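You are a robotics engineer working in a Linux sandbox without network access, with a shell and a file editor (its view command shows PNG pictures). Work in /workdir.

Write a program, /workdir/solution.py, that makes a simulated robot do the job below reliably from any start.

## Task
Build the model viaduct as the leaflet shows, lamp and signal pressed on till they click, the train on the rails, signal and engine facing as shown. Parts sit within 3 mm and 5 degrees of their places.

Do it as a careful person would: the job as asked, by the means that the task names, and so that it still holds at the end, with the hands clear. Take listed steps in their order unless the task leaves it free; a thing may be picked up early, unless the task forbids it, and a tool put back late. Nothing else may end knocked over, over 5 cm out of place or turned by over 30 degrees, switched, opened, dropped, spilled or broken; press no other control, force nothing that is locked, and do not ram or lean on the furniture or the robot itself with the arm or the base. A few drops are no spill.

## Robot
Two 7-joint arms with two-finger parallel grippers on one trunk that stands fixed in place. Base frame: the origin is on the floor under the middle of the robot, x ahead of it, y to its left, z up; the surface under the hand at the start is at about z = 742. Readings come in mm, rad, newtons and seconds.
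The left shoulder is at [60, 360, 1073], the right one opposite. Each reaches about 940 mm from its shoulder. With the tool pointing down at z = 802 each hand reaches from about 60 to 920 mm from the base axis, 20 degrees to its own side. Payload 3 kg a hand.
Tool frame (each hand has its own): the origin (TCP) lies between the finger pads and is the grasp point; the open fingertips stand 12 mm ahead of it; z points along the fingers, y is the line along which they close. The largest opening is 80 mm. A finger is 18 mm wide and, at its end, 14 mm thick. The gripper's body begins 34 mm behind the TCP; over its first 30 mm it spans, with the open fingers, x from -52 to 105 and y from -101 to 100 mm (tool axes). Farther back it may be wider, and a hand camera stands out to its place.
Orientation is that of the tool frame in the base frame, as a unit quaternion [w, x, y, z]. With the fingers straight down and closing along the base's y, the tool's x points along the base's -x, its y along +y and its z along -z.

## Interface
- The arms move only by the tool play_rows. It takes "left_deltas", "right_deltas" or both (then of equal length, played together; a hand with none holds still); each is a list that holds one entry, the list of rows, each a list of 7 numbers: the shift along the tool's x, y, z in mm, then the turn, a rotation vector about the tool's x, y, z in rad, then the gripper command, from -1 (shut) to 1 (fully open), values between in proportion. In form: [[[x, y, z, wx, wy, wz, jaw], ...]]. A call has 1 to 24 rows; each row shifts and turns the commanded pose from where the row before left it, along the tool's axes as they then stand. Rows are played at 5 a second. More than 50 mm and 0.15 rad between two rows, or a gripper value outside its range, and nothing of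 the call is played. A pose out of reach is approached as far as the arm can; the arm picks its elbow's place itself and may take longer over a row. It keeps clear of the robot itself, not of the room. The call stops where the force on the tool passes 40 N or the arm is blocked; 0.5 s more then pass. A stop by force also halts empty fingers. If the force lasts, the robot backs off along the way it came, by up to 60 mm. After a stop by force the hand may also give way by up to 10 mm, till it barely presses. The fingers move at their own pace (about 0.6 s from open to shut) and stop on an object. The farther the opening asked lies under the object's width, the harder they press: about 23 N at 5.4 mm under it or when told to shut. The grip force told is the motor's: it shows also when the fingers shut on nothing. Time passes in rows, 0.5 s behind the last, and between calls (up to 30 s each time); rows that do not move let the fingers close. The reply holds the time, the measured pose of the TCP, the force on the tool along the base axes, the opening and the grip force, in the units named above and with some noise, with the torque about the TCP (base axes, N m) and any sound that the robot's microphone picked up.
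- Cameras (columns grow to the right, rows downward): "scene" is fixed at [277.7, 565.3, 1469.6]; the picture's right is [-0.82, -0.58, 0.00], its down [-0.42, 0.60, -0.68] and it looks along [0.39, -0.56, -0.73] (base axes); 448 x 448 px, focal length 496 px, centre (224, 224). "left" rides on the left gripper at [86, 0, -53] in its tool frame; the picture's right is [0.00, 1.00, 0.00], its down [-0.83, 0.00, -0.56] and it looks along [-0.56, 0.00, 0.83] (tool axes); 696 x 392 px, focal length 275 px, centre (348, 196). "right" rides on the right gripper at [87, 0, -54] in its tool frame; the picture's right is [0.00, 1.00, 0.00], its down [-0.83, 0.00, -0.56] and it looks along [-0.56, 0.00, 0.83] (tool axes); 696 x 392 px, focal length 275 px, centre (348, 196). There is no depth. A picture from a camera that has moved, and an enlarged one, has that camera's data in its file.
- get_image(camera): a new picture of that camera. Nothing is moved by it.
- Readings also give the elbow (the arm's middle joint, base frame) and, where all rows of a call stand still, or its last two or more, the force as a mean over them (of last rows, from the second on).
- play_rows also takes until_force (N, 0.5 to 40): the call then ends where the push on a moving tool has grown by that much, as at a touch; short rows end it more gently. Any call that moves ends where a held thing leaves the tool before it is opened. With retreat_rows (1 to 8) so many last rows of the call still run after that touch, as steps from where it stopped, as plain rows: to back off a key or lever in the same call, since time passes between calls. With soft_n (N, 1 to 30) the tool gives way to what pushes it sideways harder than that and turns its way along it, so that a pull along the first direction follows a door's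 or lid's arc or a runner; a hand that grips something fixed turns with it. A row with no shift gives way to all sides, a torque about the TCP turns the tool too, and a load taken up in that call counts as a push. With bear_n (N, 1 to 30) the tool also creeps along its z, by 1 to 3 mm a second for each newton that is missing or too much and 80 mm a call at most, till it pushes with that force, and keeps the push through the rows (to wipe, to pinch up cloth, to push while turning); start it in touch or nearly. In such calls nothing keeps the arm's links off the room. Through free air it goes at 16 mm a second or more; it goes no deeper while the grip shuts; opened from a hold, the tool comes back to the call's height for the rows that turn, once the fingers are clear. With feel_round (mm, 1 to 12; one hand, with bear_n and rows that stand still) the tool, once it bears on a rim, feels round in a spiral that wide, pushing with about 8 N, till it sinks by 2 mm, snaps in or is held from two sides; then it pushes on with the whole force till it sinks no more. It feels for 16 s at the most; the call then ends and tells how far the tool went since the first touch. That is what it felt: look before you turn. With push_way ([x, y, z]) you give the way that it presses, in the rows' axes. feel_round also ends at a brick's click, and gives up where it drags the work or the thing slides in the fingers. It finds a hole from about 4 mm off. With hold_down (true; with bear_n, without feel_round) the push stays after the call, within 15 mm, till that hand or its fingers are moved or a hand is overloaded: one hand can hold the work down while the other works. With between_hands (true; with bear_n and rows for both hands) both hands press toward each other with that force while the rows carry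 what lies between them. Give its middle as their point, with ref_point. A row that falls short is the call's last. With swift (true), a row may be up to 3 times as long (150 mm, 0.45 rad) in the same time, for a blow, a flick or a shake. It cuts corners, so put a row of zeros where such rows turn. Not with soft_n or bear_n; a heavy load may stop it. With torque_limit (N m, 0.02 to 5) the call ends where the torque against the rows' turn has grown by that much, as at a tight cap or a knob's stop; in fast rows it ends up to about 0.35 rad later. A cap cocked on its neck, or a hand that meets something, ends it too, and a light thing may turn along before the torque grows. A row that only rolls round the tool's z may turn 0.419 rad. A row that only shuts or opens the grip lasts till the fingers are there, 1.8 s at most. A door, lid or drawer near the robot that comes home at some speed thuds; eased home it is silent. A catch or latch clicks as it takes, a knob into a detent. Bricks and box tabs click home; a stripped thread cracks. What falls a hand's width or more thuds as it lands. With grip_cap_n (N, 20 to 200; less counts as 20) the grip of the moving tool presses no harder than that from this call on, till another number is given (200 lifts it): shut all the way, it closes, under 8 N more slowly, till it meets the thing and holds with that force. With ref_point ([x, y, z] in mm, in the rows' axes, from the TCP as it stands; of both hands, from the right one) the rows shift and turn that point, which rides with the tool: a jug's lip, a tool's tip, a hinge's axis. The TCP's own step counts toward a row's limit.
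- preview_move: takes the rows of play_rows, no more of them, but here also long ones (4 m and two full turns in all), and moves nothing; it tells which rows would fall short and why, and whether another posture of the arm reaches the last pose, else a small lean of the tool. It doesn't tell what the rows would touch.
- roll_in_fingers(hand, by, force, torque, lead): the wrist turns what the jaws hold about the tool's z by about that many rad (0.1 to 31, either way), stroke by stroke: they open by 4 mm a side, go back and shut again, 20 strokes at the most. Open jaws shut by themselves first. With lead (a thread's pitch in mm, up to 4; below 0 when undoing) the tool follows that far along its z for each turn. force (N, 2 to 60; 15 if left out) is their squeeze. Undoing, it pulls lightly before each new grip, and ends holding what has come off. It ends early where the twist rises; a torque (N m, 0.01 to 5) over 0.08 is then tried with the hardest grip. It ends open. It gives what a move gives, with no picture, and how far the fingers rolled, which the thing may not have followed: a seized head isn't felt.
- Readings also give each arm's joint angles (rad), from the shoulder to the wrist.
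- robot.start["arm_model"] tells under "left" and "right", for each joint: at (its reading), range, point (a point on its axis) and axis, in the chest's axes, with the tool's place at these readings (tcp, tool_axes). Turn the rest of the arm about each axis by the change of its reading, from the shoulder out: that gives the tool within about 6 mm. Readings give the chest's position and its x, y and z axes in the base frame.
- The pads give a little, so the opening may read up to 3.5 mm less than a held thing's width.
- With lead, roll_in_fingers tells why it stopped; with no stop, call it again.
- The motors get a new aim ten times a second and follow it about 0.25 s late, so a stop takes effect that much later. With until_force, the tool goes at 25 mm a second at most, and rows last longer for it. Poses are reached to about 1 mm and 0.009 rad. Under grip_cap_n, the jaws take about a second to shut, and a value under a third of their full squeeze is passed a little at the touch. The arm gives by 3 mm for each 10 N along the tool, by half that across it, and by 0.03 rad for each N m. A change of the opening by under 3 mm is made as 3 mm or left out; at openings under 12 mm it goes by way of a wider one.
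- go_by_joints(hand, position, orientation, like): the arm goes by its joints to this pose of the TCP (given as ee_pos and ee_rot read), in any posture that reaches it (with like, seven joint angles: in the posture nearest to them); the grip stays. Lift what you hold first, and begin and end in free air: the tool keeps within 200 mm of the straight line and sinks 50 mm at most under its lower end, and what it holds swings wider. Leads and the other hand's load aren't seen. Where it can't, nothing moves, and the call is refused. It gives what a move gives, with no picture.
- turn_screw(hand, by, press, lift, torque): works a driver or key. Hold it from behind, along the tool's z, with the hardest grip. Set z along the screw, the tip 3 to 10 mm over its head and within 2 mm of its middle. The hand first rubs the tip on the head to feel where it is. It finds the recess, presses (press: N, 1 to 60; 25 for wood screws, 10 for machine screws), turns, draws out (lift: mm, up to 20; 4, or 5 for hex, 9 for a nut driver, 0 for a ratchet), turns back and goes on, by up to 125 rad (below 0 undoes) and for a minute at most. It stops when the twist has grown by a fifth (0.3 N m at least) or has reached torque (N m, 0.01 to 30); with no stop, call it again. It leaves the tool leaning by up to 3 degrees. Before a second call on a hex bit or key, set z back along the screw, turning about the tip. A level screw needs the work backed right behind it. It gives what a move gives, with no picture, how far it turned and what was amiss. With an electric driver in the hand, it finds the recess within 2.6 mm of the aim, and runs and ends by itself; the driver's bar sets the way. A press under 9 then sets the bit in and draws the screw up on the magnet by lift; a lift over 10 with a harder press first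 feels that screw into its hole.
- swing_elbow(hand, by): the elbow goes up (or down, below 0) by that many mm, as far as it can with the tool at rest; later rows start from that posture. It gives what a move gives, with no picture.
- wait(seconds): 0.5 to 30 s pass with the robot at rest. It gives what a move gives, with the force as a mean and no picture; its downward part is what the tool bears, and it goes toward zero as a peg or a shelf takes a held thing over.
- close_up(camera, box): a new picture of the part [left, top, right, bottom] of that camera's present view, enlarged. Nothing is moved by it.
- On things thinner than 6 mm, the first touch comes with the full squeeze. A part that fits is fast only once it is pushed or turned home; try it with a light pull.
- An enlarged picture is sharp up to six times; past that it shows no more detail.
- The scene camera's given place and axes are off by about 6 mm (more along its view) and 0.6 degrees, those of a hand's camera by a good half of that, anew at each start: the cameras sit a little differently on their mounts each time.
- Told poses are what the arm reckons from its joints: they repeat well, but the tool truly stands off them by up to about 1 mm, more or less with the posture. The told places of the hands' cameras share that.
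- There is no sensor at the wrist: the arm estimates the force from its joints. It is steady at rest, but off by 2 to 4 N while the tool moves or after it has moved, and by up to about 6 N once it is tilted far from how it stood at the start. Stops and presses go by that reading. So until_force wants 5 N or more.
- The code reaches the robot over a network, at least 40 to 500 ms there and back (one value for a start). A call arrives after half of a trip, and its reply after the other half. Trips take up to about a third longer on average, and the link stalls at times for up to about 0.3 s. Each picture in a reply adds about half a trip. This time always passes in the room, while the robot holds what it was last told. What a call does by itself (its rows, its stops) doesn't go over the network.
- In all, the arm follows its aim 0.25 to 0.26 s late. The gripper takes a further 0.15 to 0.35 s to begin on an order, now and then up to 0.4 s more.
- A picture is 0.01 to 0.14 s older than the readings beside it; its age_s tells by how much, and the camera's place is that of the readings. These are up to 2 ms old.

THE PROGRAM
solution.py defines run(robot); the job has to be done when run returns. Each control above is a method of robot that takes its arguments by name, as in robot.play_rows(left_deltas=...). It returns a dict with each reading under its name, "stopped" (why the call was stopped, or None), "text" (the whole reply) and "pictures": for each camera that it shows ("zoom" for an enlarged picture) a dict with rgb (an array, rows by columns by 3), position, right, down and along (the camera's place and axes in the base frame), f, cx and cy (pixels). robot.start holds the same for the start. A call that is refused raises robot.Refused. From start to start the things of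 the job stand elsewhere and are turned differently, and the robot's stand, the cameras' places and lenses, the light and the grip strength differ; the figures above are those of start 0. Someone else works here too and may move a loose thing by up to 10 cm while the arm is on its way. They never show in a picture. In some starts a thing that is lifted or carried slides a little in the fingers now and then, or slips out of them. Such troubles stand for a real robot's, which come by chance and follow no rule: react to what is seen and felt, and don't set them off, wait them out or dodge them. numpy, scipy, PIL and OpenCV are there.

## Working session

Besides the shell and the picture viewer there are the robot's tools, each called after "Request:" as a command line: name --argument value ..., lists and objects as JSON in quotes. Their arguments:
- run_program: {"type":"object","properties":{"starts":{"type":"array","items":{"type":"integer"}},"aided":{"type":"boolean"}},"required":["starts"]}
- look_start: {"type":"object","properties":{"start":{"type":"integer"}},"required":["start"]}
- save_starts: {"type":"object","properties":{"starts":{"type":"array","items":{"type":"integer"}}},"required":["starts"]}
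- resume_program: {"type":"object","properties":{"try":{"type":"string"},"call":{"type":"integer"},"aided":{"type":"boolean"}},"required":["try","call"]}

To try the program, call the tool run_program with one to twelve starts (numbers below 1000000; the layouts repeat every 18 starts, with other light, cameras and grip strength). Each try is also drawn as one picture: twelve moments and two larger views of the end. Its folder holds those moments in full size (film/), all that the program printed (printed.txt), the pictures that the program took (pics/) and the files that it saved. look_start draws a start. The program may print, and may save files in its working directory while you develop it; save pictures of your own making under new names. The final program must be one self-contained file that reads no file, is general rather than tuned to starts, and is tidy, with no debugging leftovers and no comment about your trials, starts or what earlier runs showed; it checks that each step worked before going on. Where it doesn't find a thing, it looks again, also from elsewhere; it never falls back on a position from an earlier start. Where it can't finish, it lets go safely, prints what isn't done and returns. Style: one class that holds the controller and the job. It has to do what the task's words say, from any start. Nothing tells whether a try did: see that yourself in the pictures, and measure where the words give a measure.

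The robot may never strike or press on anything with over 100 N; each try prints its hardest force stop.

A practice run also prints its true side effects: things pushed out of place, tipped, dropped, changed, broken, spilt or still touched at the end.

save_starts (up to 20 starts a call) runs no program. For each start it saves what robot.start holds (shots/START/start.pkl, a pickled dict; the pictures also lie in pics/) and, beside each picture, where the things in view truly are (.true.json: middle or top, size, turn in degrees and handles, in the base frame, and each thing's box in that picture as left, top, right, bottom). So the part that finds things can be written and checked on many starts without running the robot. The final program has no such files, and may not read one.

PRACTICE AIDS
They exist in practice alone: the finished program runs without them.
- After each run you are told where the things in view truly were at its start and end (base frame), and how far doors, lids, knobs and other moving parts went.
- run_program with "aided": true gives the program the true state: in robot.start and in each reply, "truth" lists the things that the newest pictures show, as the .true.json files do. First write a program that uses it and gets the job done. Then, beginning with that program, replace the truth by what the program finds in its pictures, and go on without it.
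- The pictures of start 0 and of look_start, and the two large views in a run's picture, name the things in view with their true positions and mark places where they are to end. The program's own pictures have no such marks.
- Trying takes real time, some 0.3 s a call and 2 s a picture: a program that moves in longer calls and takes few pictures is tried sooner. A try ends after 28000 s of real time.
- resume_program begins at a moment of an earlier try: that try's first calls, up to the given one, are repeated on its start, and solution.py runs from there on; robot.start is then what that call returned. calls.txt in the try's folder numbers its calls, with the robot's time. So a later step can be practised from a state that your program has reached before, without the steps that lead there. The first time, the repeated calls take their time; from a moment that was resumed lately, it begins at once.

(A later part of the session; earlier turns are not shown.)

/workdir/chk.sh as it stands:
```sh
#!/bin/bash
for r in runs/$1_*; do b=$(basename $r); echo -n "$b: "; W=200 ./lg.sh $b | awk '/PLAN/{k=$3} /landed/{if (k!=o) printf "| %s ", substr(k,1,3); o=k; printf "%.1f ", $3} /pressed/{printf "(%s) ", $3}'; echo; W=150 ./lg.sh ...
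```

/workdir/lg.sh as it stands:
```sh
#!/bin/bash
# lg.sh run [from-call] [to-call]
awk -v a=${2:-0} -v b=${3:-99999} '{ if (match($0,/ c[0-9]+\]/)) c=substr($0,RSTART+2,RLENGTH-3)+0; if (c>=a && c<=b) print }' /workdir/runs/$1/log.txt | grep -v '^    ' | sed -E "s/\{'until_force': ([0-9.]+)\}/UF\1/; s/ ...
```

Request:
run_program --starts '[115,116,117,118,119,120,121]'

```text
start 115: the program ran to its end; ended at 1270 s after 585 calls; force stops 0; side effects: none; picture: runs/056_start115/film.png
truly, at the start (base frame, mm): scenic river base middle [735.0, 39.0, 750.0], turned -94.0 degrees; tall brick abutment middle [719.0, 403.0, 789.0], turned 2.0 degrees; brick pier middle [843.0, 328.0, 771.0], turned -101.0 degrees; long brick parapet middle [641.0, -234.0, 751.0], turned 89.0 degrees; tall brick abutment middle [834.0, 251.0, 789.0], turned -141.0 degrees; brick pier middle [756.0, 288.0, 771.0], turned -160.0 degrees; long brick parapet middle [676.0, -221.0, 751.0], turned -91.0 degrees; brick arch middle [579.0, 305.0, 762.0], turned 47.0 degrees; brick arch middle [577.0, 223.0, 761.0], turned 16.0 degrees; brick arch middle [680.0, 284.0, 762.0], turned -53.0 degrees; viaduct deck middle [613.0, 35.0, 753.0], turned -90.0 degrees; railway track middle [603.0, -225.0, 748.0], turned -91.0 degrees; model steam engine middle [754.0, -231.0, 762.0], turned 127.0 degrees; model coal wagon middle [740.0, -145.0, 756.0], turned -178.0 degrees; model lineside hut middle [839.0, -90.0, 757.0], turned -64.0 degrees; model lamp post middle [838.0, -328.0, 748.0], turned 146.0 degrees
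truly, at the end (base frame, mm): scenic river base middle [736.0, 39.0, 750.0], turned -94.0 degrees; tall brick abutment middle [744.0, 144.0, 799.0], turned 86.0 degrees; brick pier middle [733.0, 4.0, 781.0], turned 86.0 degrees; long brick parapet middle [758.0, 39.0, 860.0], turned 86.0 degrees; tall brick abutment middle [728.0, -66.0, 799.0], turned -94.0 degrees; brick pier middle [739.0, 74.0, 781.0], turned 86.0 degrees; long brick parapet middle [715.0, 41.0, 860.0], turned -94.0 degrees; brick arch middle [741.0, 109.0, 826.0], turned -94.0 degrees; brick arch middle [736.0, 39.0, 826.0], turned -94.0 degrees; brick arch middle [731.0, -30.0, 826.0], turned -94.0 degrees; viaduct deck middle [736.0, 40.0, 852.0], turned -94.0 degrees; railway track middle [737.0, 40.0, 858.0], turned -94.0 degrees; model steam engine middle [734.0, 6.0, 881.0], turned -94.0 degrees; model coal wagon middle [740.0, 77.0, 875.0], turned 86.0 degrees; model lineside hut middle [697.0, 112.0, 767.0], turned -95.0 degrees; model lamp post middle [766.0, 141.0, 881.0], turned 85.0 degrees

start 116: the program ran to its end; ended at 1505 s after 611 calls; force stops 0; side effects: none; picture: runs/056_start116/film.png
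truly, at the start (base frame, mm): scenic river base middle [687.0, -72.0, 750.0], turned -88.0 degrees; tall brick abutment middle [826.0, 270.0, 789.0], turned -125.0 degrees; brick pier middle [784.0, 175.0, 771.0], turned -43.0 degrees; long brick parapet middle [692.0, -307.0, 751.0], turned -112.0 degrees; tall brick abutment middle [697.0, 125.0, 789.0], turned 70.0 degrees; brick pier middle [746.0, 247.0, 771.0], turned 59.0 degrees; long brick parapet middle [853.0, -358.0, 751.0], turned -178.0 degrees; brick arch middle [574.0, 259.0, 762.0], turned -84.0 degrees; brick arch middle [516.0, 165.0, 761.0], turned 147.0 degrees; brick arch middle [655.0, 220.0, 762.0], turned -44.0 degrees; viaduct deck middle [572.0, -105.0, 753.0], turned 88.0 degrees; railway track middle [525.0, -355.0, 748.0], turned -113.0 degrees; model steam engine middle [802.0, -70.0, 762.0], turned 8.0 degrees; model coal wagon middle [770.0, -273.0, 756.0], turned 35.0 degrees; model lineside hut middle [635.0, 124.0, 757.0], turned 29.0 degrees; model lamp post middle [777.0, -406.0, 748.0], turned -75.0 degrees
truly, at the end (base frame, mm): scenic river base middle [687.0, -72.0, 750.0], turned -88.0 degrees; tall brick abutment middle [691.0, -178.0, 799.0], turned -88.0 degrees; brick pier middle [687.0, -37.0, 781.0], turned -88.0 degrees; long brick parapet middle [709.0, -71.0, 860.0], turned -88.0 degrees; tall brick abutment middle [685.0, 34.0, 799.0], turned 92.0 degrees; brick pier middle [689.0, -107.0, 781.0], turned -88.0 degrees; long brick parapet middle [667.0, -72.0, 860.0], turned -88.0 degrees; brick arch middle [690.0, -142.0, 826.0], turned -88.0 degrees; brick arch middle [686.0, -1.0, 826.0], turned -88.0 degrees; brick arch middle [688.0, -72.0, 826.0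], turned -88.0 degrees; viaduct deck middle [688.0, -71.0, 852.0], turned -88.0 degrees; railway track middle [688.0, -72.0, 858.0], turned -88.0 degrees; model steam engine middle [690.0, -107.0, 881.0], turned -88.0 degrees; model coal wagon middle [687.0, -35.0, 875.0], turned 92.0 degrees; model lineside hut middle [642.0, -3.0, 767.0], turned -89.0 degrees; model lamp post middle [707.0, 32.0, 881.0], turned 93.0 degrees

start 117: the program ran to its end; ended at 1367 s after 598 calls; force stops 0; side effects: none; picture: runs/056_start117/film.png
truly, at the start (base frame, mm): scenic river base middle [743.0, -65.0, 750.0], turned -90.0 degrees; tall brick abutment middle [885.0, 247.0, 789.0], turned 54.0 degrees; brick pier middle [768.0, 134.0, 771.0], turned -102.0 degrees; long brick parapet middle [674.0, -361.0, 751.0], turned 93.0 degrees; tall brick abutment middle [742.0, 210.0, 789.0], turned -154.0 degrees; brick pier middle [819.0, 213.0, 771.0], turned 159.0 degrees; long brick parapet middle [786.0, -406.0, 751.0], turned -173.0 degrees; brick arch middle [571.0, 251.0, 761.0], turned -9.0 degrees; brick arch middle [651.0, 156.0, 762.0], turned -31.0 degrees; brick arch middle [714.0, 294.0, 762.0], turned -169.0 degrees; viaduct deck middle [632.0, -43.0, 753.0], turned -93.0 degrees; railway track middle [618.0, -307.0, 748.0], turned -83.0 degrees; model steam engine middle [850.0, -169.0, 762.0], turned 113.0 degrees; model coal wagon middle [809.0, -256.0, 756.0], turned 173.0 degrees; model lineside hut middle [563.0, 105.0, 757.0], turned -111.0 degrees; model lamp post middle [734.0, -248.0, 748.0], turned -62.0 degrees
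truly, at the end (base frame, mm): scenic river base middle [743.0, -65.0, 750.0], turned -90.0 degrees; tall brick abutment middle [743.0, -171.0, 799.0], turned -90.0 degrees; brick pier middle [743.0, -100.0, 781.0], turned -90.0 degrees; long brick parapet middle [766.0, -64.0, 860.0], turned 90.0 degrees; tall brick abutment middle [744.0, 41.0, 799.0], turned 90.0 degrees; brick pier middle [743.0, -30.0, 781.0], turned 90.0 degrees; long brick parapet middle [723.0, -65.0, 860.0], turned -90.0 degrees; brick arch middle [743.0, -135.0, 826.0], turned -90.0 degrees; brick arch middle [744.0, 5.0, 826.0], turned 90.0 degrees; brick arch middle [743.0, -65.0, 826.0], turned 90.0 degrees; viaduct deck middle [744.0, -65.0, 852.0], turned -90.0 degrees; railway track middle [745.0, -65.0, 858.0], turned -90.0 degrees; model steam engine middle [745.0, -100.0, 881.0], turned -90.0 degrees; model coal wagon middle [745.0, -30.0, 875.0], turned 90.0 degrees; model lineside hut middle [699.0, 5.0, 767.0], turned 90.0 degrees; model lamp post middle [766.0, 38.0, 881.0], turned 90.0 degrees

start 118: the program ran to its end; ended at 1886 s after 732 calls; force stops 0; side effects: none; picture: runs/056_start118/film.png
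truly, at the start (base frame, mm): scenic river base middle [787.0, -58.0, 750.0], turned 83.0 degrees; tall brick abutment middle [913.0, 294.0, 788.0], turned -153.0 degrees; brick pier middle [842.0, 252.0, 771.0], turned 14.0 degrees; long brick parapet middle [673.0, -385.0, 751.0], turned 93.0 degrees; tall brick abutment middle [789.0, 137.0, 789.0], turned 111.0 degrees; brick pier middle [753.0, 207.0, 771.0], turned -23.0 degrees; long brick parapet middle [700.0, -330.0, 751.0], turned -90.0 degrees; brick arch middle [560.0, 204.0, 761.0], turned 179.0 degrees; brick arch middle [705.0, 138.0, 762.0], turned -166.0 degrees; brick arch middle [741.0, 281.0, 762.0], turned 159.0 degrees; viaduct deck middle [632.0, -50.0, 753.0], turned -85.0 degrees; railway track middle [617.0, -327.0, 748.0], turned -87.0 degrees; model steam engine middle [829.0, -344.0, 762.0], turned 115.0 degrees; model coal wagon middle [760.0, -324.0, 756.0], turned 123.0 degrees; model lineside hut middle [659.0, 230.0, 757.0], turned 93.0 degrees; model lamp post middle [796.0, -260.0, 748.0], turned 90.0 degrees
truly, at the end (base frame, mm): scenic river base middle [787.0, -58.0, 750.0], turned 83.0 degrees; tall brick abutment middle [775.0, -163.0, 799.0], turned -97.0 degrees; brick pier middle [791.0, -23.0, 781.0], turned 83.0 degrees; long brick parapet middle [809.0, -61.0, 860.0], turned -97.0 degrees; tall brick abutment middle [800.0, 47.0, 799.0], turned 83.0 degrees; brick pier middle [783.0, -93.0, 781.0], turned -97.0 degrees; long brick parapet middle [766.0, -56.0, 860.0], turned 83.0 degrees; brick arch middle [779.0, -127.0, 826.0], turned -97.0 degrees; brick arch middle [796.0, 12.0, 826.0], turned -97.0 degrees; brick arch middle [787.0, -58.0, 826.0],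 turned -97.0 degrees; viaduct deck middle [788.0, -58.0, 852.0], turned 83.0 degrees; railway track middle [788.0, -58.0, 858.0], turned 83.0 degrees; model steam engine middle [792.0, -23.0, 881.0], turned 84.0 degrees; model coal wagon middle [784.0, -94.0, 875.0], turned -97.0 degrees; model lineside hut middle [822.0, -133.0, 767.0], turned -98.0 degrees; model lamp post middle [755.0, -158.0, 881.0], turned -97.0 degrees

start 119: the program ran to its end; ended at 1159 s after 560 calls; force stops 0; side effects: none; picture: runs/056_start119/film.png
truly, at the start (base frame, mm): scenic river base middle [685.0, 95.0, 750.0], turned -95.0 degrees; tall brick abutment middle [664.0, 299.0, 789.0], turned -167.0 degrees; brick pier middle [735.0, 304.0, 771.0], turned -170.0 degrees; long brick parapet middle [605.0, -68.0, 751.0], turned 0.0 degrees; tall brick abutment middle [803.0, 287.0, 789.0], turned -146.0 degrees; brick pier middle [768.0, 388.0, 771.0], turned -71.0 degrees; long brick parapet middle [639.0, -200.0, 751.0], turned -28.0 degrees; brick arch middle [511.0, 430.0, 762.0], turned 71.0 degrees; brick arch middle [572.0, 354.0, 762.0], turned 0.0 degrees; brick arch middle [680.0, 383.0, 762.0], turned -46.0 degrees; viaduct deck middle [563.0, 85.0, 753.0], turned -90.0 degrees; railway track middle [511.0, -192.0, 747.0], turned -101.0 degrees; model steam engine middle [808.0, -295.0, 761.0], turned -113.0 degrees; model coal wagon middle [803.0, -113.0, 756.0], turned -99.0 degrees; model lineside hut middle [796.0, -52.0, 757.0], turned -126.0 degrees; model lamp post middle [575.0, -106.0, 748.0], turned 118.0 degrees
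truly, at the end (base frame, mm): scenic river base middle [686.0, 94.0, 750.0], turned -95.0 degrees; tall brick abutment middle [695.0, 200.0, 799.0], turned 85.0 degrees; brick pier middle [689.0, 129.0, 781.0], turned 85.0 degrees; long brick parapet middle [665.0, 95.0, 860.0], turned 86.0 degrees; tall brick abutment middle [677.0, -11.0, 799.0], turned -95.0 degrees; brick pier middle [683.0, 59.0, 781.0], turned -95.0 degrees; long brick parapet middle [708.0, 92.0, 860.0], turned -94.0 degrees; brick arch middle [686.0, 94.0, 826.0], turned -95.0 degrees; brick arch middle [681.0, 24.0, 826.0], turned -95.0 degrees; viaduct deck middle [686.0, 94.0, 852.0], turned -94.0 degrees; railway track middle [686.0, 93.0, 858.0], turned -94.0 degrees; model steam engine middle [684.0, 58.0, 881.0], turned -94.0 degrees; model coal wagon middle [689.0, 129.0, 875.0], turned -94.0 degrees; model lineside hut middle [648.0, 168.0, 767.0], turned -95.0 degrees; model lamp post middle [716.0, 195.0, 881.0], turned 85.0 degrees; model railway signal middle [701.0, -7.0, 882.0], turned -94.0 degrees

start 120: the program ran to its end; ended at 1288 s after 583 calls; force stops 0; side effects: none; picture: runs/056_start120/film.png
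truly, at the start (base frame, mm): scenic river base middle [735.0, 5.0, 750.0], turned -90.0 degrees; tall brick abutment middle [515.0, 302.0, 755.0], turned 5.0 degrees; brick pier middle [750.0, 322.0, 771.0], turned -126.0 degrees; long brick parapet middle [665.0, -266.0, 751.0], turned -93.0 degrees; tall brick abutment middle [691.0, 185.0, 789.0], turned 136.0 degrees; brick pier middle [788.0, 253.0, 771.0], turned -101.0 degrees; long brick parapet middle [793.0, -234.0, 751.0], turned -4.0 degrees; brick arch middle [819.0, 184.0, 762.0], turned -5.0 degrees; brick arch middle [602.0, 208.0, 762.0], turned 126.0 degrees; brick arch middle [678.0, 273.0, 762.0], turned -96.0 degrees; viaduct deck middle [613.0, -16.0, 753.0], turned -94.0 degrees; railway track middle [608.0, -270.0, 748.0], turned -92.0 degrees; model steam engine middle [848.0, -162.0, 762.0], turned -47.0 degrees; model coal wagon middle [765.0, -371.0, 756.0], turned -103.0 degrees; model lineside hut middle [815.0, 337.0, 757.0], turned 94.0 degrees; model lamp post middle [830.0, -333.0, 748.0], turned 77.0 degrees
truly, at the end (base frame, mm): scenic river base middle [735.0, 5.0, 750.0], turned -90.0 degrees; tall brick abutment middle [737.0, -101.0, 799.0], turned -89.0 degrees; brick pier middle [736.0, -30.0, 781.0], turned 90.0 degrees; long brick parapet middle [757.0, 4.0, 860.0], turned -90.0 degrees; tall brick abutment middle [735.0, 111.0, 799.0], turned 90.0 degrees; brick pier middle [735.0, 40.0, 781.0], turned -89.0 degrees; long brick parapet middle [713.0, 4.0, 860.0], turned -90.0 degrees; brick arch middle [735.0, 74.0, 826.0], turned 90.0 degrees; brick arch middle [736.0, -66.0, 826.0], turned 90.0 degrees; brick arch middle [736.0, 5.0, 826.0], turned 90.0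 degrees; viaduct deck middle [735.0, 4.0, 852.0], turned -90.0 degrees; railway track middle [735.0, 4.0, 858.0], turned -90.0 degrees; model steam engine middle [735.0, -32.0, 881.0], turned -90.0 degrees; model coal wagon middle [736.0, 38.0, 875.0], turned -90.0 degrees; model lineside hut middle [691.0, 74.0, 767.0], turned 91.0 degrees; model lamp post middle [757.0, 107.0, 881.0], turned 91.0 degrees

start 121: the program ran to its end; ended at 1490 s after 583 calls; force stops 0; side effects: none; picture: runs/056_start121/film.png
truly, at the start (base frame, mm): scenic river base middle [642.0, 31.0, 750.0], turned -93.0 degrees; tall brick abutment middle [777.0, 396.0, 789.0], turned 108.0 degrees; brick pier middle [637.0, 399.0, 771.0], turned 79.0 degrees; long brick parapet middle [558.0, -230.0, 751.0], turned -89.0 degrees; tall brick abutment middle [769.0, 334.0, 789.0], turned 7.0 degrees; brick pier middle [719.0, 241.0, 771.0], turned -4.0 degrees; long brick parapet middle [658.0, -277.0, 751.0], turned -73.0 degrees; brick arch middle [517.0, 348.0, 762.0], turned -99.0 degrees; brick arch middle [593.0, 225.0, 762.0], turned 31.0 degrees; brick arch middle [622.0, 322.0, 762.0], turned -128.0 degrees; viaduct deck middle [520.0, 25.0, 753.0], turned -90.0 degrees; railway track middle [515.0, -216.0, 748.0], turned -90.0 degrees; model steam engine middle [752.0, 63.0, 762.0], turned 4.0 degrees; model coal wagon middle [804.0, -315.0, 755.0], turned 115.0 degrees; model lineside hut middle [691.0, 296.0, 757.0], turned 103.0 degrees; model lamp post middle [673.0, -149.0, 748.0], turned 133.0 degrees
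truly, at the end (base frame, mm): scenic river base middle [642.0, 31.0, 750.0], turned -93.0 degrees; tall brick abutment middle [637.0, -75.0, 799.0], turned -93.0 degrees; brick pier middle [644.0, 66.0, 781.0], turned -93.0 degrees; long brick parapet middle [622.0, 30.0, 860.0], turned -93.0 degrees; tall brick abutment middle [648.0, 137.0, 799.0], turned 87.0 degrees; brick pier middle [640.0, -4.0, 781.0], turned 87.0 degrees; long brick parapet middle [665.0, 29.0, 860.0], turned -93.0 degrees; brick arch middle [639.0, -40.0, 826.0], turned 87.0 degrees; brick arch middle [642.0, 31.0, 826.0], turned 87.0 degrees; brick arch middle [646.0, 100.0, 826.0], turned 87.0 degrees; viaduct deck middle [643.0, 30.0, 852.0], turned -93.0 degrees; railway track middle [643.0, 30.0, 858.0], turned -93.0 degrees; model steam engine middle [641.0, -5.0, 881.0], turned -93.0 degrees; model coal wagon middle [645.0, 66.0, 875.0], turned -94.0 degrees; model lineside hut middle [601.0, 103.0, 767.0], turned -93.0 degrees; model lamp post middle [670.0, 131.0, 881.0], turned 87.0 degrees
```

```bash
cd /workdir; ./chk.sh 056 2>&1 | cut -c1-230; grep -h 'clinging?\|SLIDE' runs/056_*/log.txt | cut -c1-100
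```

```text
056_start115: | abu -0.9 0.4 | pie 0.1 -0.5 | hut 0.6 | arc -0.2 0.3 -0.7 | dec -0.1 | tra 0.2 2.3 -0.2 | par -2.1 1.1 -2.0 0.1 3.0 -0.1 | lam 1.4 (True) | sig 2.0 (True) | wag -1.0 | eng 0.1 
[c513] MISHAP the engine slipped out of the fingers
[c532] closely engine [ 669.8 -188.9 754.6] 4 [0.0, 0.45] <665.2,-170.0,756.1 yaw-168.0 tilt90.0>
056_start116: | abu -0.4 -0.4 | pie 0.0 0.8 | hut 0.2 | arc 0.8 0.4 0.1 | dec -0.1 | tra 0.1 2.0 0.0 | par 1.1 3.9 0.9 -1.1 1.3 -1.8 | lam 0.8 (True) | sig 1.3 (True) | wag -0.1 | eng 0.1 
[c131] MISHAP the pier slipped out of the fingers
[c149] closely pier [693.8 100. 764. ] 4 [0.0, 0.6] <682.3,127.2,763.6 yaw-157.2 tilt87.3>
[c269] MISHAP the arch slipped out of the fingers
[c357] MISHAP the track slipped out of the fingers
056_start117: | abu 0.7 0.4 | pie 0.2 -0.1 | hut 0.1 | arc 0.3 0.5 0.2 | dec -0.1 | tra -0.5 2.0 -1.0 | par -0.8 2.0 -1.2 0.8 3.4 0.7 | lam 1.0 (True) | sig 1.8 (True) | wag 1.8 | eng 0.1 
[c57] closely parapet [ 674.5 -369.9 751.2] 4 [0.0, 0.87] <673.7,-361.4,742.8 yaw92.7 tilt0.0>
[c65] MISHAP the deck slipped out of the fingers
[c362] MISHAP the parapet slipped out of the fingers
[c485] MISHAP the signal slipped out of the fingers
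056_start118: | abu 1.0 -0.9 | pie 1.4 0.2 | hut -0.5 | arc 5.2 8.7 9.7 9.1 9.9 1.1 -0.9 0.5 | dec -0.3 | tra -1.0 0.2 -1.1 | par -1.4 0.6 -1.4 -0.9 0.5 -1.0 | lam 0.7 (True) | sig 2.5 (True) | wag 0.2 | eng -0.2 
[c109] MISHAP the pier slipped out of the fingers
[c205] MISHAP the hut slipped out of the fingers
[c223] closely hut [578.3 -11.9 752.9] 4 [0.0, 0.54] <570.2,-25.8,754.0 yaw-29.7 tilt90.0>
[c380] MISHAP the deck slipped out of the fingers
[c423] MISHAP the track slipped out of the fingers
[c618] MISHAP the wagon slipped out of the fingers
[c641] closely wagon [ 637.4 -145.1 754.6] 4 [0.0, 0.34] <625.3,-150.4,757.5 yaw-67.9 tilt93.9>
056_start119: | abu 0.1 -0.4 | pie 0.1 0.5 | hut 0.8 | arc -0.1 0.5 -0.2 | dec -1.2 | tra 0.8 0.8 0.7 2.4 0.7 | par -0.7 1.9 -1.1 -0.9 1.8 -1.2 | lam -0.1 (True) | sig 1.4 (True) | wag 0.8 | eng -1.9 
[c70] MISHAP the abutment slipped out of the fingers
[c155] MISHAP the pier slipped out of the fingers
056_start120: | abu 0.1 0.1 | pie 0.7 5.9 5.9 6.1 6.1 8.5 5.8 2.7 | hut 5.2 6.2 0.5 | arc 0.7 -0.2 -0.3 | dec -1.4 | tra -0.2 2.5 -0.4 | par -0.6 1.9 -0.9 0.7 3.0 0.2 | lam 0.2 (True) | sig 2.3 (True) | wag -0.2 | eng 0.3 
[c59] closely abutment [499.7 299.7 756.4] 4 [0.0, 0.66] <561.1,305.6,755.2 yaw160.4 tilt89.8>
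[c114] MISHAP the abutment is not where it was
056_start121: | abu 0.6 -0.4 | pie -0.1 0.0 | hut 1.2 | arc 0.3 0.4 0.9 | dec 0.1 | tra -0.4 1.2 -0.2 | par -0.9 1.7 -1.2 -0.2 1.9 1.4 2.1 -0.8 | lam 0.5 (True) | sig 0.9 (True) | wag 1.3 | eng 0.1 
[c198] MISHAP the arch is not where it was
[c490] MISHAP the wagon is not where it was
[c520] closely wagon [ 804. -315.8 755.2] 4 [0.0, 0.65] <803.7,-314.7,742.3 yaw114.7 tilt4.8>
[c579] closely wagon [645.3 66. 876. ] 4 [0.0, 0.74] <645.2,65.9,862.8 yaw-93.0 tilt0.9>
[396s c108] clinging? v34 engine 0.02 0.02
[1943s c660] clinging? v149 wagon 0.01 0.01
[574s c144] clinging? v43 abutment 0.04 0.04
```

```bash
cd /workdir && ls && diff -rq src src_055; python reflow.py; python build.py final && python lint.py | tail -5; grep -n "note(\|#D" solution.py | head; wc -l solution.py
```

```text
build.py
cal.pkl
chk.sh
d1.py
d10.py
d11.py
d12.py
d13.py
d14.py
d15.py
d16.py
d17.py
d18.py
d19.py
d2.py
d20.py
d21.py
d22.py
d23.py
d24.py
d25.py
d26.py
d27.py
d28.py
d29.py
d3.py
d30.py
d31.py
d32.py
d33.py
d34.py
d35.py
d36.py
d37.py
d38.py
d39.py
d4.py
d40.py
d41.py
d42.py
d43.py
d44.py
d45.py
d46.py
d47.py
d48.py
d49.py
d5.py
d50.py
d51.py
d52.py
d53.py
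d54.py
d55.py
d56.py
d57.py
d58.py
d59.py
d6.py
d60.py
d61.py
d62.py
d63.py
d64.py
d65.py
d66.py
d67.py
d68.py
d7.py
d70.py
d71.py
d72.py
d8.py
d9.py
debug.py
dev.py
dims.py
e1.py
e70.py
e71.py
e72.py
e73.py
e74.py
e75.py
e76.py
e77.py
e78.py
e79.py
e80.py
e81.py
e82.py
e83.py
e84.py
e85.py
e86.py
e87.py
e88.py
e89.py
e90.py
e91.py
ed.py
judge.py
lg.sh
lib0.py
lint.py
mkset.py
mkset2.py
o1.txt
o2.txt
p40.py
p41.py
p42.py
p43.py
p44.py
p45.py
p46.py
p47.py
p48.py
p49.py
p50.py
p51.py
p52.py
p53.py
p60.py
p61.py
p62.py
pics
pp.py
probe_head.py
reflow.py
runs
runsA.txt
runsB.txt
sheet.py
shots
showfit.py
sim.py
sm.sh
solution.py
src
src_013
src_015
src_018
src_019
src_021
src_029
src_031b
src_033
src_035
src_036
src_038
src_040
src_042
src_048
src_050
src_055
src_pre
src_tmp0
src_tmp2
start0
stop.txt
t_bear.py
t_col.py
t_col2.py
t_det.py
t_dims.py
t_false.py
t_far.py
t_feat.py
t_feat2.py
t_hut.py
t_ik.py
t_leaf.py
t_load.py
t_miss.py
t_model.py
t_model2.py
t_model3.py
t_near.py
t_plan.py
t_plan64.py
t_refit.py
t_same.py
t_score.py
t_score2.py
t_score3.py
t_shut.py
t_surv.py
t_surv2.py
t_surv3.py
t_surv4.py
t_why.py
tab.py
v
vw.py
zf.py
zoomfit.py
2704 lines
unused local view in clinging
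unused local grasp in put_away
unused local mishap in build
unused globals {'run'}
unused methods {'run', '__init__'} unknown attrs set()
2704 solution.py
```

```bash
cd /workdir && grep -n "def clinging" -A32 solution.py; grep -n "def put_away" -A30 solution.py; grep -n "def build(" -A70 solution.py
```

```text
2440:    def clinging(self, hand, load):
2441-        """How far, in the tool frame, a part that was let go has gone along with a pad; None if it hasn't."""
2442-        kind, others = load.part.kind, self.things([load.part])
2443-        view = self.look(hand, apply(self.tool(hand) @ load.offset, kind.corners))
2444-        shifts = [side * (self.gap(hand) - load.width) / 2 * Y for side in (1, -1)]
2445-        fits = [fit_in_hand(view, kind, view.tool @ pose(shift) @ load.offset, others, 2.5)[1] for shift in shifts]
2446-        return shifts[np.argmax(fits)] if max(fits) > SURE else None
2447-
2448-    def set_down(self, hand, frame):
2449-        """Leaves the held part on the table."""
2450-        load = self.load[hand]
2451-        self.go(hand, shifted(frame @ inverse(load.offset), 25 * Z))
2452-        self.look_at_load(hand)
2453-        target = frame @ inverse(load.offset)
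2454-        if angle_between(target, self.aim[hand]) > 12:
2455-            raise RuntimeError(f'the {load.part.kind.name} has swung round in the fingers')
2456-        self.move(hand, shifted(target, 9 * Z))
2457-        self.feel_toward(hand, shifted(target, -7 * Z), 5, 1.5, slack=10)
2458-        wide = min(80, load.opening + 24)
2459-        if crowding(target, wide, self.cloud()) < 2 and height_over_table(fingers(wide), target) > 2:
2460-            load.opening = wide
2461-        self.release(hand)
2462-        load.part.frame = shifted(load.part.frame, (frame[2, 3] - load.part.frame[2, 3]) * Z)
2463-
2464-    def hand_over(self, plan):
2465-        """Passes the held part to the other hand."""
2466-        giver, taker = plan.hand, other_hand(plan.hand)
2467-        load = self.load[giver]
2468-        self.go(giver, plan.meeting @ inverse(load.offset))
2469-        self.look_at_load(giver)
2470-        target = self.tool(giver) @ load.offset @ plan.second.frame
2471-        self.set_jaws(taker, plan.second.opening)
2472-        self.travel(taker, target @ pose(-60 * Z))
2625:    def put_away(self, hand):
2626-        """Gets rid of the held part on a free spot: lying as it can rest if possible, else just as it hangs."""
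2627-        load = self.load[hand]
2628-        kind, cloud, jaws = load.part.kind, self.cloud(), fingers(load.opening)
2629-        grasp, spots = SimpleNamespace(frame=inverse(load.offset), opening=load.opening), self.free_spots(kind, cloud)
2630-        stages = [stage for spot in spots for stage in stages_at(spot, kind, self.tool(hand) @ load.offset, cloud)]
2631-        costs = [grasp_costs([self.arms[hand]], kind, stage, [grasp], cloud)[0, 0] for stage in stages]
2632-        targets = [stages[i] @ grasp.frame for i in np.argsort(costs)[:12] if np.isfinite(costs[i])]
2633-        for spot, heading in product(spots, (0, 45, -45, 90, -90)):
2634-            tool = pose(spot, turn(Z, heading) @ turn(Y, 180))
2635-            lowest = min(height_over_table(kind, tool @ load.offset), height_over_table(jaws, tool))
2636-            targets.append(shifted(tool, -lowest * Z))
2637-        target = next((target for target in targets if self.way_to(hand, shifted(target, 12 * Z))), targets[0])
2638-        self.go(hand, shifted(target, 45 * Z))
2639-        spare = min(height_over_table(form, target) for form in (HAND_BODY, jaws))
2640-        self.feel_toward(hand, shifted(target, -min(spare, 20) * Z), 6, 3)
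2641-        self.release(hand)
2642-        self.lose(load.part)
2643-
2644-    def withdraw(self):
2645-        """Frees the hands from whatever they touch or hold."""
2646-        for hand in HANDS:
2647-            if hand not in self.load and self.opening[hand] == 0:
2648-                self.set_jaws(hand, min(80, self.gap(hand) + 9))
2649-            if hand in self.load:
2650-                self.rise(hand, 25)
2651-                self.put_away(hand)
2652-            elif self.aim[hand][2, 3] < TABLE_Z + 200:
2653-                self.back_off(hand)
2654-
2655-    def recover(self, spot, swing):
2664:    def build(self):
2665-        """Works on the first empty slot till there is none; after a mishap it clears up and looks again first."""
2666-        spot = None
2667-        for _ in range(130):
2668-            number = next((slot.number for slot in self.slots if not slot.part), len(self.slots))
2669-            swing = 25 * self.mishaps[number] - 25
2670-            try:
2671-                if spot is not None:
2672-                    self.recover(spot, swing)
2673-                    spot = None
2674-                elif number in INSPECTIONS and not self.inspected:
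2675-                    self.inspect()
2676-                elif number == len(self.slots):
2677-                    return
2678-                elif self.missed() or any(part.kind is self.slots[number].kind for part in self.lost()):
2679-                    self.look_for_lost(swing)
2680-                else:
2681-                    self.advance(self.slots[number])
2682-            except self.setbacks as mishap:
2683-                self.mishaps[number] += 1
2684-                spot = min((self.tool(hand)[:3, 3] for hand in HANDS), key=lambda position: position[2])
2685-                if self.mishaps[number] > 11:
2686-                    raise
2687-        raise RuntimeError('the work gets no further')
2688-
2689-    def run(self):
2690-        try:
2691-            self.survey()
2692-            self.build()
2693-        except self.setbacks as mishap:
2694-            missing = ', '.join(slot.kind.name for slot in self.slots if not slot.part)
2695-            print(f'Gave up: {mishap}. Not built in: {missing or "nothing, but the last check is not done"}.')
2696-        for step in (self.withdraw, self.withdraw, *(partial(self.park, hand) for hand in HANDS)):
2697-            try:
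2698-                step()
2699-            except self.setbacks as mishap:
2700-                print(f'Could not clear the hands away: {mishap}.')
2701-
2702-
2703-def run(robot):
2704-    ViaductBuilder(robot).run()
```

Request:
run_program --starts '[122,123,124,125,126,127]'

```text
start 122: the program ran to its end; ended at 1709 s after 636 calls; force stops 0; side effects: none; picture: runs/057_start122/film.png
truly, at the start (base frame, mm): scenic river base middle [718.0, -115.0, 750.0], turned -91.0 degrees; tall brick abutment middle [880.0, 234.0, 789.0], turned -121.0 degrees; brick pier middle [608.0, 128.0, 771.0], turned 136.0 degrees; long brick parapet middle [670.0, -355.0, 751.0], turned -87.0 degrees; tall brick abutment middle [758.0, 177.0, 789.0], turned 5.0 degrees; brick pier middle [721.0, 70.0, 771.0], turned 146.0 degrees; long brick parapet middle [700.0, -380.0, 751.0], turned -90.0 degrees; brick arch middle [582.0, 208.0, 762.0], turned 54.0 degrees; brick arch middle [816.0, 106.0, 762.0], turned -83.0 degrees; brick arch middle [689.0, 150.0, 762.0], turned -48.0 degrees; viaduct deck middle [598.0, -111.0, 753.0], turned -87.0 degrees; railway track middle [577.0, -347.0, 748.0], turned 62.0 degrees; model steam engine middle [833.0, -79.0, 762.0], turned 9.0 degrees; model coal wagon middle [769.0, -436.0, 756.0], turned 122.0 degrees; model lineside hut middle [790.0, 238.0, 757.0], turned -46.0 degrees; model lamp post middle [773.0, -371.0, 748.0], turned -131.0 degrees
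truly, at the end (base frame, mm): scenic river base middle [718.0, -115.0, 750.0], turned -91.0 degrees; tall brick abutment middle [717.0, -221.0, 799.0], turned -91.0 degrees; brick pier middle [718.0, -80.0, 781.0], turned -91.0 degrees; long brick parapet middle [738.0, -115.0, 860.0], turned 89.0 degrees; tall brick abutment middle [719.0, -9.0, 799.0], turned 89.0 degrees; brick pier middle [717.0, -150.0, 781.0], turned 89.0 degrees; long brick parapet middle [695.0, -114.0, 860.0], turned -91.0 degrees; brick arch middle [719.0, -45.0, 826.0], turned 89.0 degrees; brick arch middle [718.0, -115.0, 826.0], turned -91.0 degrees; brick arch middle [717.0, -185.0, 826.0], turned 89.0 degrees; viaduct deck middle [717.0, -115.0, 852.0], turned -91.0 degrees; railway track middle [717.0, -115.0, 858.0], turned 89.0 degrees; model steam engine middle [716.0, -150.0, 881.0], turned -91.0 degrees; model coal wagon middle [717.0, -80.0, 875.0], turned 89.0 degrees; model lineside hut middle [675.0, -45.0, 767.0], turned 89.0 degrees; model lamp post middle [740.0, -12.0, 881.0], turned 89.0 degrees

start 123: the program ran to its end; ended at 1190 s after 527 calls; force stops 0; side effects: none; picture: runs/057_start123/film.png
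truly, at the start (base frame, mm): scenic river base middle [693.0, -65.0, 750.0], turned -90.0 degrees; tall brick abutment middle [766.0, 249.0, 789.0], turned -46.0 degrees; brick pier middle [603.0, 250.0, 771.0], turned -146.0 degrees; long brick parapet middle [619.0, -302.0, 751.0], turned -88.0 degrees; tall brick abutment middle [504.0, 273.0, 788.0], turned 13.0 degrees; brick pier middle [636.0, 150.0, 771.0], turned 160.0 degrees; long brick parapet middle [650.0, -330.0, 751.0], turned -90.0 degrees; brick arch middle [708.0, 120.0, 762.0], turned 176.0 degrees; brick arch middle [566.0, 137.0, 762.0], turned -98.0 degrees; brick arch middle [685.0, 233.0, 762.0], turned -99.0 degrees; viaduct deck middle [540.0, -42.0, 753.0], turned -109.0 degrees; railway track middle [550.0, -331.0, 748.0], turned -105.0 degrees; model steam engine middle [808.0, -354.0, 762.0], turned 58.0 degrees; model coal wagon middle [732.0, -293.0, 756.0], turned -26.0 degrees; model lineside hut middle [795.0, -3.0, 757.0], turned 177.0 degrees; model lamp post middle [702.0, -354.0, 748.0], turned 83.0 degrees
truly, at the end (base frame, mm): scenic river base middle [693.0, -65.0, 750.0], turned -90.0 degrees; tall brick abutment middle [693.0, 41.0, 799.0], turned 90.0 degrees; brick pier middle [694.0, -100.0, 781.0], turned -90.0 degrees; long brick parapet middle [715.0, -65.0, 860.0], turned 90.0 degrees; tall brick abutment middle [694.0, -171.0, 799.0], turned -90.0 degrees; brick pier middle [693.0, -30.0, 781.0], turned -90.0 degrees; long brick parapet middle [671.0, -65.0, 860.0], turned 90.0 degrees; brick arch middle [694.0, -65.0, 826.0], turned 90.0 degrees; brick arch middle [693.0, 5.0, 826.0], turned -90.0 degrees; brick arch middle [694.0, -135.0, 826.0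], turned 90.0 degrees; viaduct deck middle [693.0, -65.0, 852.0], turned -90.0 degrees; railway track middle [693.0, -65.0, 858.0], turned -90.0 degrees; model steam engine middle [693.0, -101.0, 881.0], turned -90.0 degrees; model coal wagon middle [693.0, -30.0, 875.0], turned -90.0 degrees; model lineside hut middle [649.0, 5.0, 767.0], turned -91.0 degrees; model lamp post middle [714.0, 38.0, 881.0], turned 90.0 degrees

start 124: the program ran to its end; ended at 1500 s after 724 calls; force stops 0; side effects: none; picture: runs/057_start124/film.png
truly, at the start (base frame, mm): scenic river base middle [628.0, -70.0, 750.0], turned -92.0 degrees; tall brick abutment middle [746.0, 246.0, 789.0], turned 117.0 degrees; brick pier middle [681.0, 148.0, 771.0], turned 162.0 degrees; long brick parapet middle [558.0, -337.0, 751.0], turned -83.0 degrees; tall brick abutment middle [611.0, 112.0, 789.0], turned 19.0 degrees; brick pier middle [604.0, 277.0, 771.0], turned -77.0 degrees; long brick parapet middle [689.0, -268.0, 751.0], turned -179.0 degrees; brick arch middle [497.0, 291.0, 762.0], turned 21.0 degrees; brick arch middle [479.0, 139.0, 761.0], turned 6.0 degrees; brick arch middle [603.0, 196.0, 762.0], turned -117.0 degrees; viaduct deck middle [513.0, -65.0, 753.0], turned -90.0 degrees; railway track middle [503.0, -325.0, 748.0], turned -91.0 degrees; model steam engine middle [742.0, -114.0, 762.0], turned -58.0 degrees; model coal wagon middle [703.0, -401.0, 756.0], turned 107.0 degrees; model lineside hut middle [745.0, 182.0, 757.0], turned -104.0 degrees; model lamp post middle [747.0, -41.0, 748.0], turned 75.0 degrees
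truly, at the end (base frame, mm): scenic river base middle [628.0, -70.0, 750.0], turned -92.0 degrees; tall brick abutment middle [632.0, 36.0, 799.0], turned 88.0 degrees; brick pier middle [627.0, -105.0, 781.0], turned 88.0 degrees; long brick parapet middle [651.0, -71.0, 860.0], turned 89.0 degrees; tall brick abutment middle [625.0, -175.0, 799.0], turned -92.0 degrees; brick pier middle [630.0, -34.0, 781.0], turned -92.0 degrees; long brick parapet middle [607.0, -70.0, 860.0], turned 89.0 degrees; brick arch middle [627.0, -140.0, 826.0], turned -92.0 degrees; brick arch middle [629.0, -69.0, 826.0], turned -92.0 degrees; brick arch middle [631.0, 0.0, 826.0], turned -91.0 degrees; viaduct deck middle [629.0, -70.0, 852.0], turned -91.0 degrees; railway track middle [629.0, -70.0, 858.0], turned -91.0 degrees; model steam engine middle [629.0, -106.0, 881.0], turned -91.0 degrees; model coal wagon middle [630.0, -35.0, 875.0], turned 89.0 degrees; model lineside hut middle [586.0, 1.0, 767.0], turned 88.0 degrees; model lamp post middle [653.0, 32.0, 881.0], turned 89.0 degrees

start 125: the program ran to its end; ended at 1238 s after 565 calls; force stops 0; side effects: none; picture: runs/057_start125/film.png
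truly, at the start (base frame, mm): scenic river base middle [661.0, -132.0, 750.0], turned -94.0 degrees; tall brick abutment middle [741.0, 163.0, 789.0], turned 97.0 degrees; brick pier middle [809.0, 182.0, 771.0], turned -178.0 degrees; long brick parapet middle [557.0, -388.0, 751.0], turned -93.0 degrees; tall brick abutment middle [648.0, 216.0, 789.0], turned -91.0 degrees; brick pier middle [507.0, 169.0, 771.0], turned 24.0 degrees; long brick parapet middle [775.0, -286.0, 751.0], turned 91.0 degrees; brick arch middle [487.0, 70.0, 762.0], turned 158.0 degrees; brick arch middle [657.0, 70.0, 762.0], turned 54.0 degrees; brick arch middle [579.0, 162.0, 762.0], turned -82.0 degrees; viaduct deck middle [472.0, -133.0, 752.0], turned 111.0 degrees; railway track middle [507.0, -376.0, 748.0], turned -91.0 degrees; model steam engine middle [677.0, -334.0, 762.0], turned -14.0 degrees; model coal wagon middle [607.0, -440.0, 756.0], turned -10.0 degrees; model lineside hut middle [581.0, 87.0, 757.0], turned -102.0 degrees; model lamp post middle [760.0, -447.0, 748.0], turned -7.0 degrees
truly, at the end (base frame, mm): scenic river base middle [661.0, -132.0, 750.0], turned -94.0 degrees; tall brick abutment middle [654.0, -238.0, 799.0], turned -94.0 degrees; brick pier middle [659.0, -167.0, 781.0], turned 86.0 degrees; long brick parapet middle [684.0, -133.0, 860.0], turned -94.0 degrees; tall brick abutment middle [670.0, -26.0, 799.0], turned 86.0 degrees; brick pier middle [664.0, -97.0, 781.0], turned 86.0 degrees; long brick parapet middle [641.0, -130.0, 860.0], turned -94.0 degrees; brick arch middle [667.0, -62.0, 826.0], turned 86.0 degrees; brick arch middle [657.0, -202.0, 826.0], turned 86.0 degrees; brick arch middle [662.0, -132.0, 826.0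], turned -94.0 degrees; viaduct deck middle [662.0, -131.0, 852.0], turned -94.0 degrees; railway track middle [663.0, -131.0, 858.0], turned 86.0 degrees; model steam engine middle [660.0, -167.0, 881.0], turned -94.0 degrees; model coal wagon middle [665.0, -97.0, 875.0], turned 86.0 degrees; model lineside hut middle [623.0, -60.0, 767.0], turned 86.0 degrees; model lamp post middle [691.0, -30.0, 881.0], turned 86.0 degrees

start 126: the program ran to its end; ended at 1458 s after 617 calls; force stops 0; side effects: none; picture: runs/057_start126/film.png
truly, at the start (base frame, mm): scenic river base middle [643.0, -15.0, 750.0], turned -90.0 degrees; tall brick abutment middle [797.0, 299.0, 789.0], turned 100.0 degrees; brick pier middle [609.0, 278.0, 771.0], turned -57.0 degrees; long brick parapet middle [586.0, -254.0, 751.0], turned -73.0 degrees; tall brick abutment middle [744.0, 169.0, 789.0], turned 107.0 degrees; brick pier middle [754.0, 53.0, 771.0], turned -85.0 degrees; long brick parapet middle [750.0, -282.0, 751.0], turned -3.0 degrees; brick arch middle [463.0, 289.0, 762.0], turned 89.0 degrees; brick arch middle [462.0, 199.0, 761.0], turned 165.0 degrees; brick arch middle [663.0, 199.0, 762.0], turned 60.0 degrees; viaduct deck middle [528.0, -16.0, 753.0], turned -95.0 degrees; railway track middle [486.0, -277.0, 748.0], turned -108.0 degrees; model steam engine middle [751.0, -131.0, 762.0], turned -152.0 degrees; model coal wagon middle [741.0, -65.0, 756.0], turned -110.0 degrees; model lineside hut middle [585.0, 182.0, 757.0], turned 4.0 degrees; model lamp post middle [708.0, -238.0, 748.0], turned 172.0 degrees
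truly, at the end (base frame, mm): scenic river base middle [643.0, -15.0, 750.0], turned -90.0 degrees; tall brick abutment middle [644.0, 90.0, 799.0], turned 90.0 degrees; brick pier middle [643.0, 20.0, 781.0], turned -90.0 degrees; long brick parapet middle [623.0, -15.0, 860.0], turned -90.0 degrees; tall brick abutment middle [644.0, -121.0, 799.0], turned -90.0 degrees; brick pier middle [644.0, -50.0, 781.0], turned 90.0 degrees; long brick parapet middle [666.0, -16.0, 860.0], turned 90.0 degrees; brick arch middle [644.0, -15.0, 826.0], turned 90.0 degrees; brick arch middle [644.0, 55.0, 826.0], turned -90.0 degrees; brick arch middle [644.0, -85.0, 826.0], turned 90.0 degrees; viaduct deck middle [644.0, -16.0, 852.0], turned -90.0 degrees; railway track middle [644.0, -16.0, 858.0], turned -90.0 degrees; model steam engine middle [644.0, -51.0, 881.0], turned -91.0 degrees; model coal wagon middle [645.0, 20.0, 875.0], turned 89.0 degrees; model lineside hut middle [599.0, 55.0, 767.0], turned 90.0 degrees; model lamp post middle [666.0, 87.0, 881.0], turned 89.0 degrees

start 127: the program ran to its end; ended at 2363 s after 869 calls; force stops 0; side effects: none; picture: runs/057_start127/film.png
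truly, at the start (base frame, mm): scenic river base middle [620.0, -82.0, 750.0], turned -86.0 degrees; tall brick abutment middle [733.0, 180.0, 789.0], turned -156.0 degrees; brick pier middle [729.0, 275.0, 771.0], turned 61.0 degrees; long brick parapet middle [565.0, -341.0, 751.0], turned -89.0 degrees; tall brick abutment middle [659.0, 207.0, 789.0], turned -148.0 degrees; brick pier middle [624.0, 104.0, 771.0], turned 24.0 degrees; long brick parapet middle [629.0, -335.0, 751.0], turned -85.0 degrees; brick arch middle [473.0, 259.0, 761.0], turned -29.0 degrees; brick arch middle [488.0, 166.0, 762.0], turned 42.0 degrees; brick arch middle [587.0, 210.0, 762.0], turned -86.0 degrees; viaduct deck middle [463.0, -63.0, 752.0], turned -68.0 degrees; railway track middle [514.0, -323.0, 748.0], turned -85.0 degrees; model steam engine middle [710.0, -389.0, 762.0], turned -139.0 degrees; model coal wagon middle [688.0, -317.0, 756.0], turned -170.0 degrees; model lineside hut middle [734.0, 35.0, 757.0], turned -25.0 degrees; model lamp post middle [781.0, -419.0, 748.0], turned -71.0 degrees
truly, at the end (base frame, mm): scenic river base middle [620.0, -82.0, 750.0], turned -86.0 degrees; tall brick abutment middle [627.0, -188.0, 799.0], turned -86.0 degrees; brick pier middle [618.0, -48.0, 781.0], turned -86.0 degrees; long brick parapet middle [600.0, -83.0, 860.0], turned 94.0 degrees; tall brick abutment middle [614.0, 24.0, 799.0], turned 93.0 degrees; brick pier middle [623.0, -117.0, 781.0], turned 93.0 degrees; long brick parapet middle [643.0, -81.0, 860.0], turned -86.0 degrees; brick arch middle [621.0, -82.0, 826.0], turned -87.0 degrees; brick arch middle [625.0, -152.0, 826.0], turned 94.0 degrees; brick arch middle [616.0, -12.0, 826.0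], turned -86.0 degrees; viaduct deck middle [621.0, -82.0, 852.0], turned -86.0 degrees; railway track middle [621.0, -82.0, 858.0], turned -86.0 degrees; model steam engine middle [623.0, -118.0, 881.0], turned -87.0 degrees; model coal wagon middle [619.0, -45.0, 875.0], turned 93.0 degrees; model lineside hut middle [572.0, -16.0, 767.0], turned -87.0 degrees; model lamp post middle [636.0, 23.0, 881.0], turned 92.0 degrees
```

```bash
cd /workdir; cat judge.py; for d in runs/057_*; do echo "== $d"; cat $d/printed.txt | tail -5; ls $d | head; done
```

```text
"""judge.py < pasted 'truly, at the end' lines: errors of each listed part against its place on the base"""
import re,sys,numpy as np
P={'tall brick abutment':[((-106,0,49),180),((106,0,49),0)],'brick pier':[((-35,0,31),None),((35,0,31),None)],'model lineside hut':[((-70,-44,17),None)],
'brick arch':[((x,0,76),None) for x in(-70,0,70)],'viaduct deck':[((0,0,102),0)],'railway track':[((0,0,108),None)],'long brick parapet':[((0,y,110),None) for y in(-21.5,21.5)],
'model lamp post':[((-103,21.5,131),'any')],'model railway signal':[((99,21.5,132),0)],'model coal wagon':[((-36,0,125),None)],'model steam engine':[((36,0,131),0)]}
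for l in sys.stdin:
    T=[(n.strip(),np.array(eval(p)),float(a)) for n,p,a in re.findall(r'([a-z ]+) middle (\[[^\]]+\]), turned (-?[\d.]+)',l)]
    if not T: continue
    _,b,ba=[t for t in T if 'base' in t[0]][0]; c,s=np.cos(np.radians(ba)),np.sin(np.radians(ba)); R=np.array([[c,s,0],[-s,c,0],[0,0,1]]); out=[]
    for n,p,a in T:
        if n not in P: continue
        q=R@(p-b); e,h=min(((np.linalg.norm(q-at),h) for at,h in P[n]),key=lambda x:x[0])
        da=0 if h=='any' else (a-ba+90)%180-90 if h is None else (a-ba-h+180)%360-180
        out.append((e,da,n.split()[-1]))
    print(len(out),'worst mm %.1f %s'%(max(out)[0],max(out)[2]),'worst deg %.0f'%max(abs(o[1]) for o in out))
== runs/057_start122
calls.txt
film
film.png
pics
printed.txt
solution.py
== runs/057_start123
calls.txt
film
film.png
pics
printed.txt
solution.py
== runs/057_start124
calls.txt
film
film.png
pics
printed.txt
solution.py
== runs/057_start125
calls.txt
film
film.png
pics
printed.txt
solution.py
== runs/057_start126
calls.txt
film
film.png
pics
printed.txt
solution.py
== runs/057_start127
calls.txt
film
film.png
pics
printed.txt
solution.py
```

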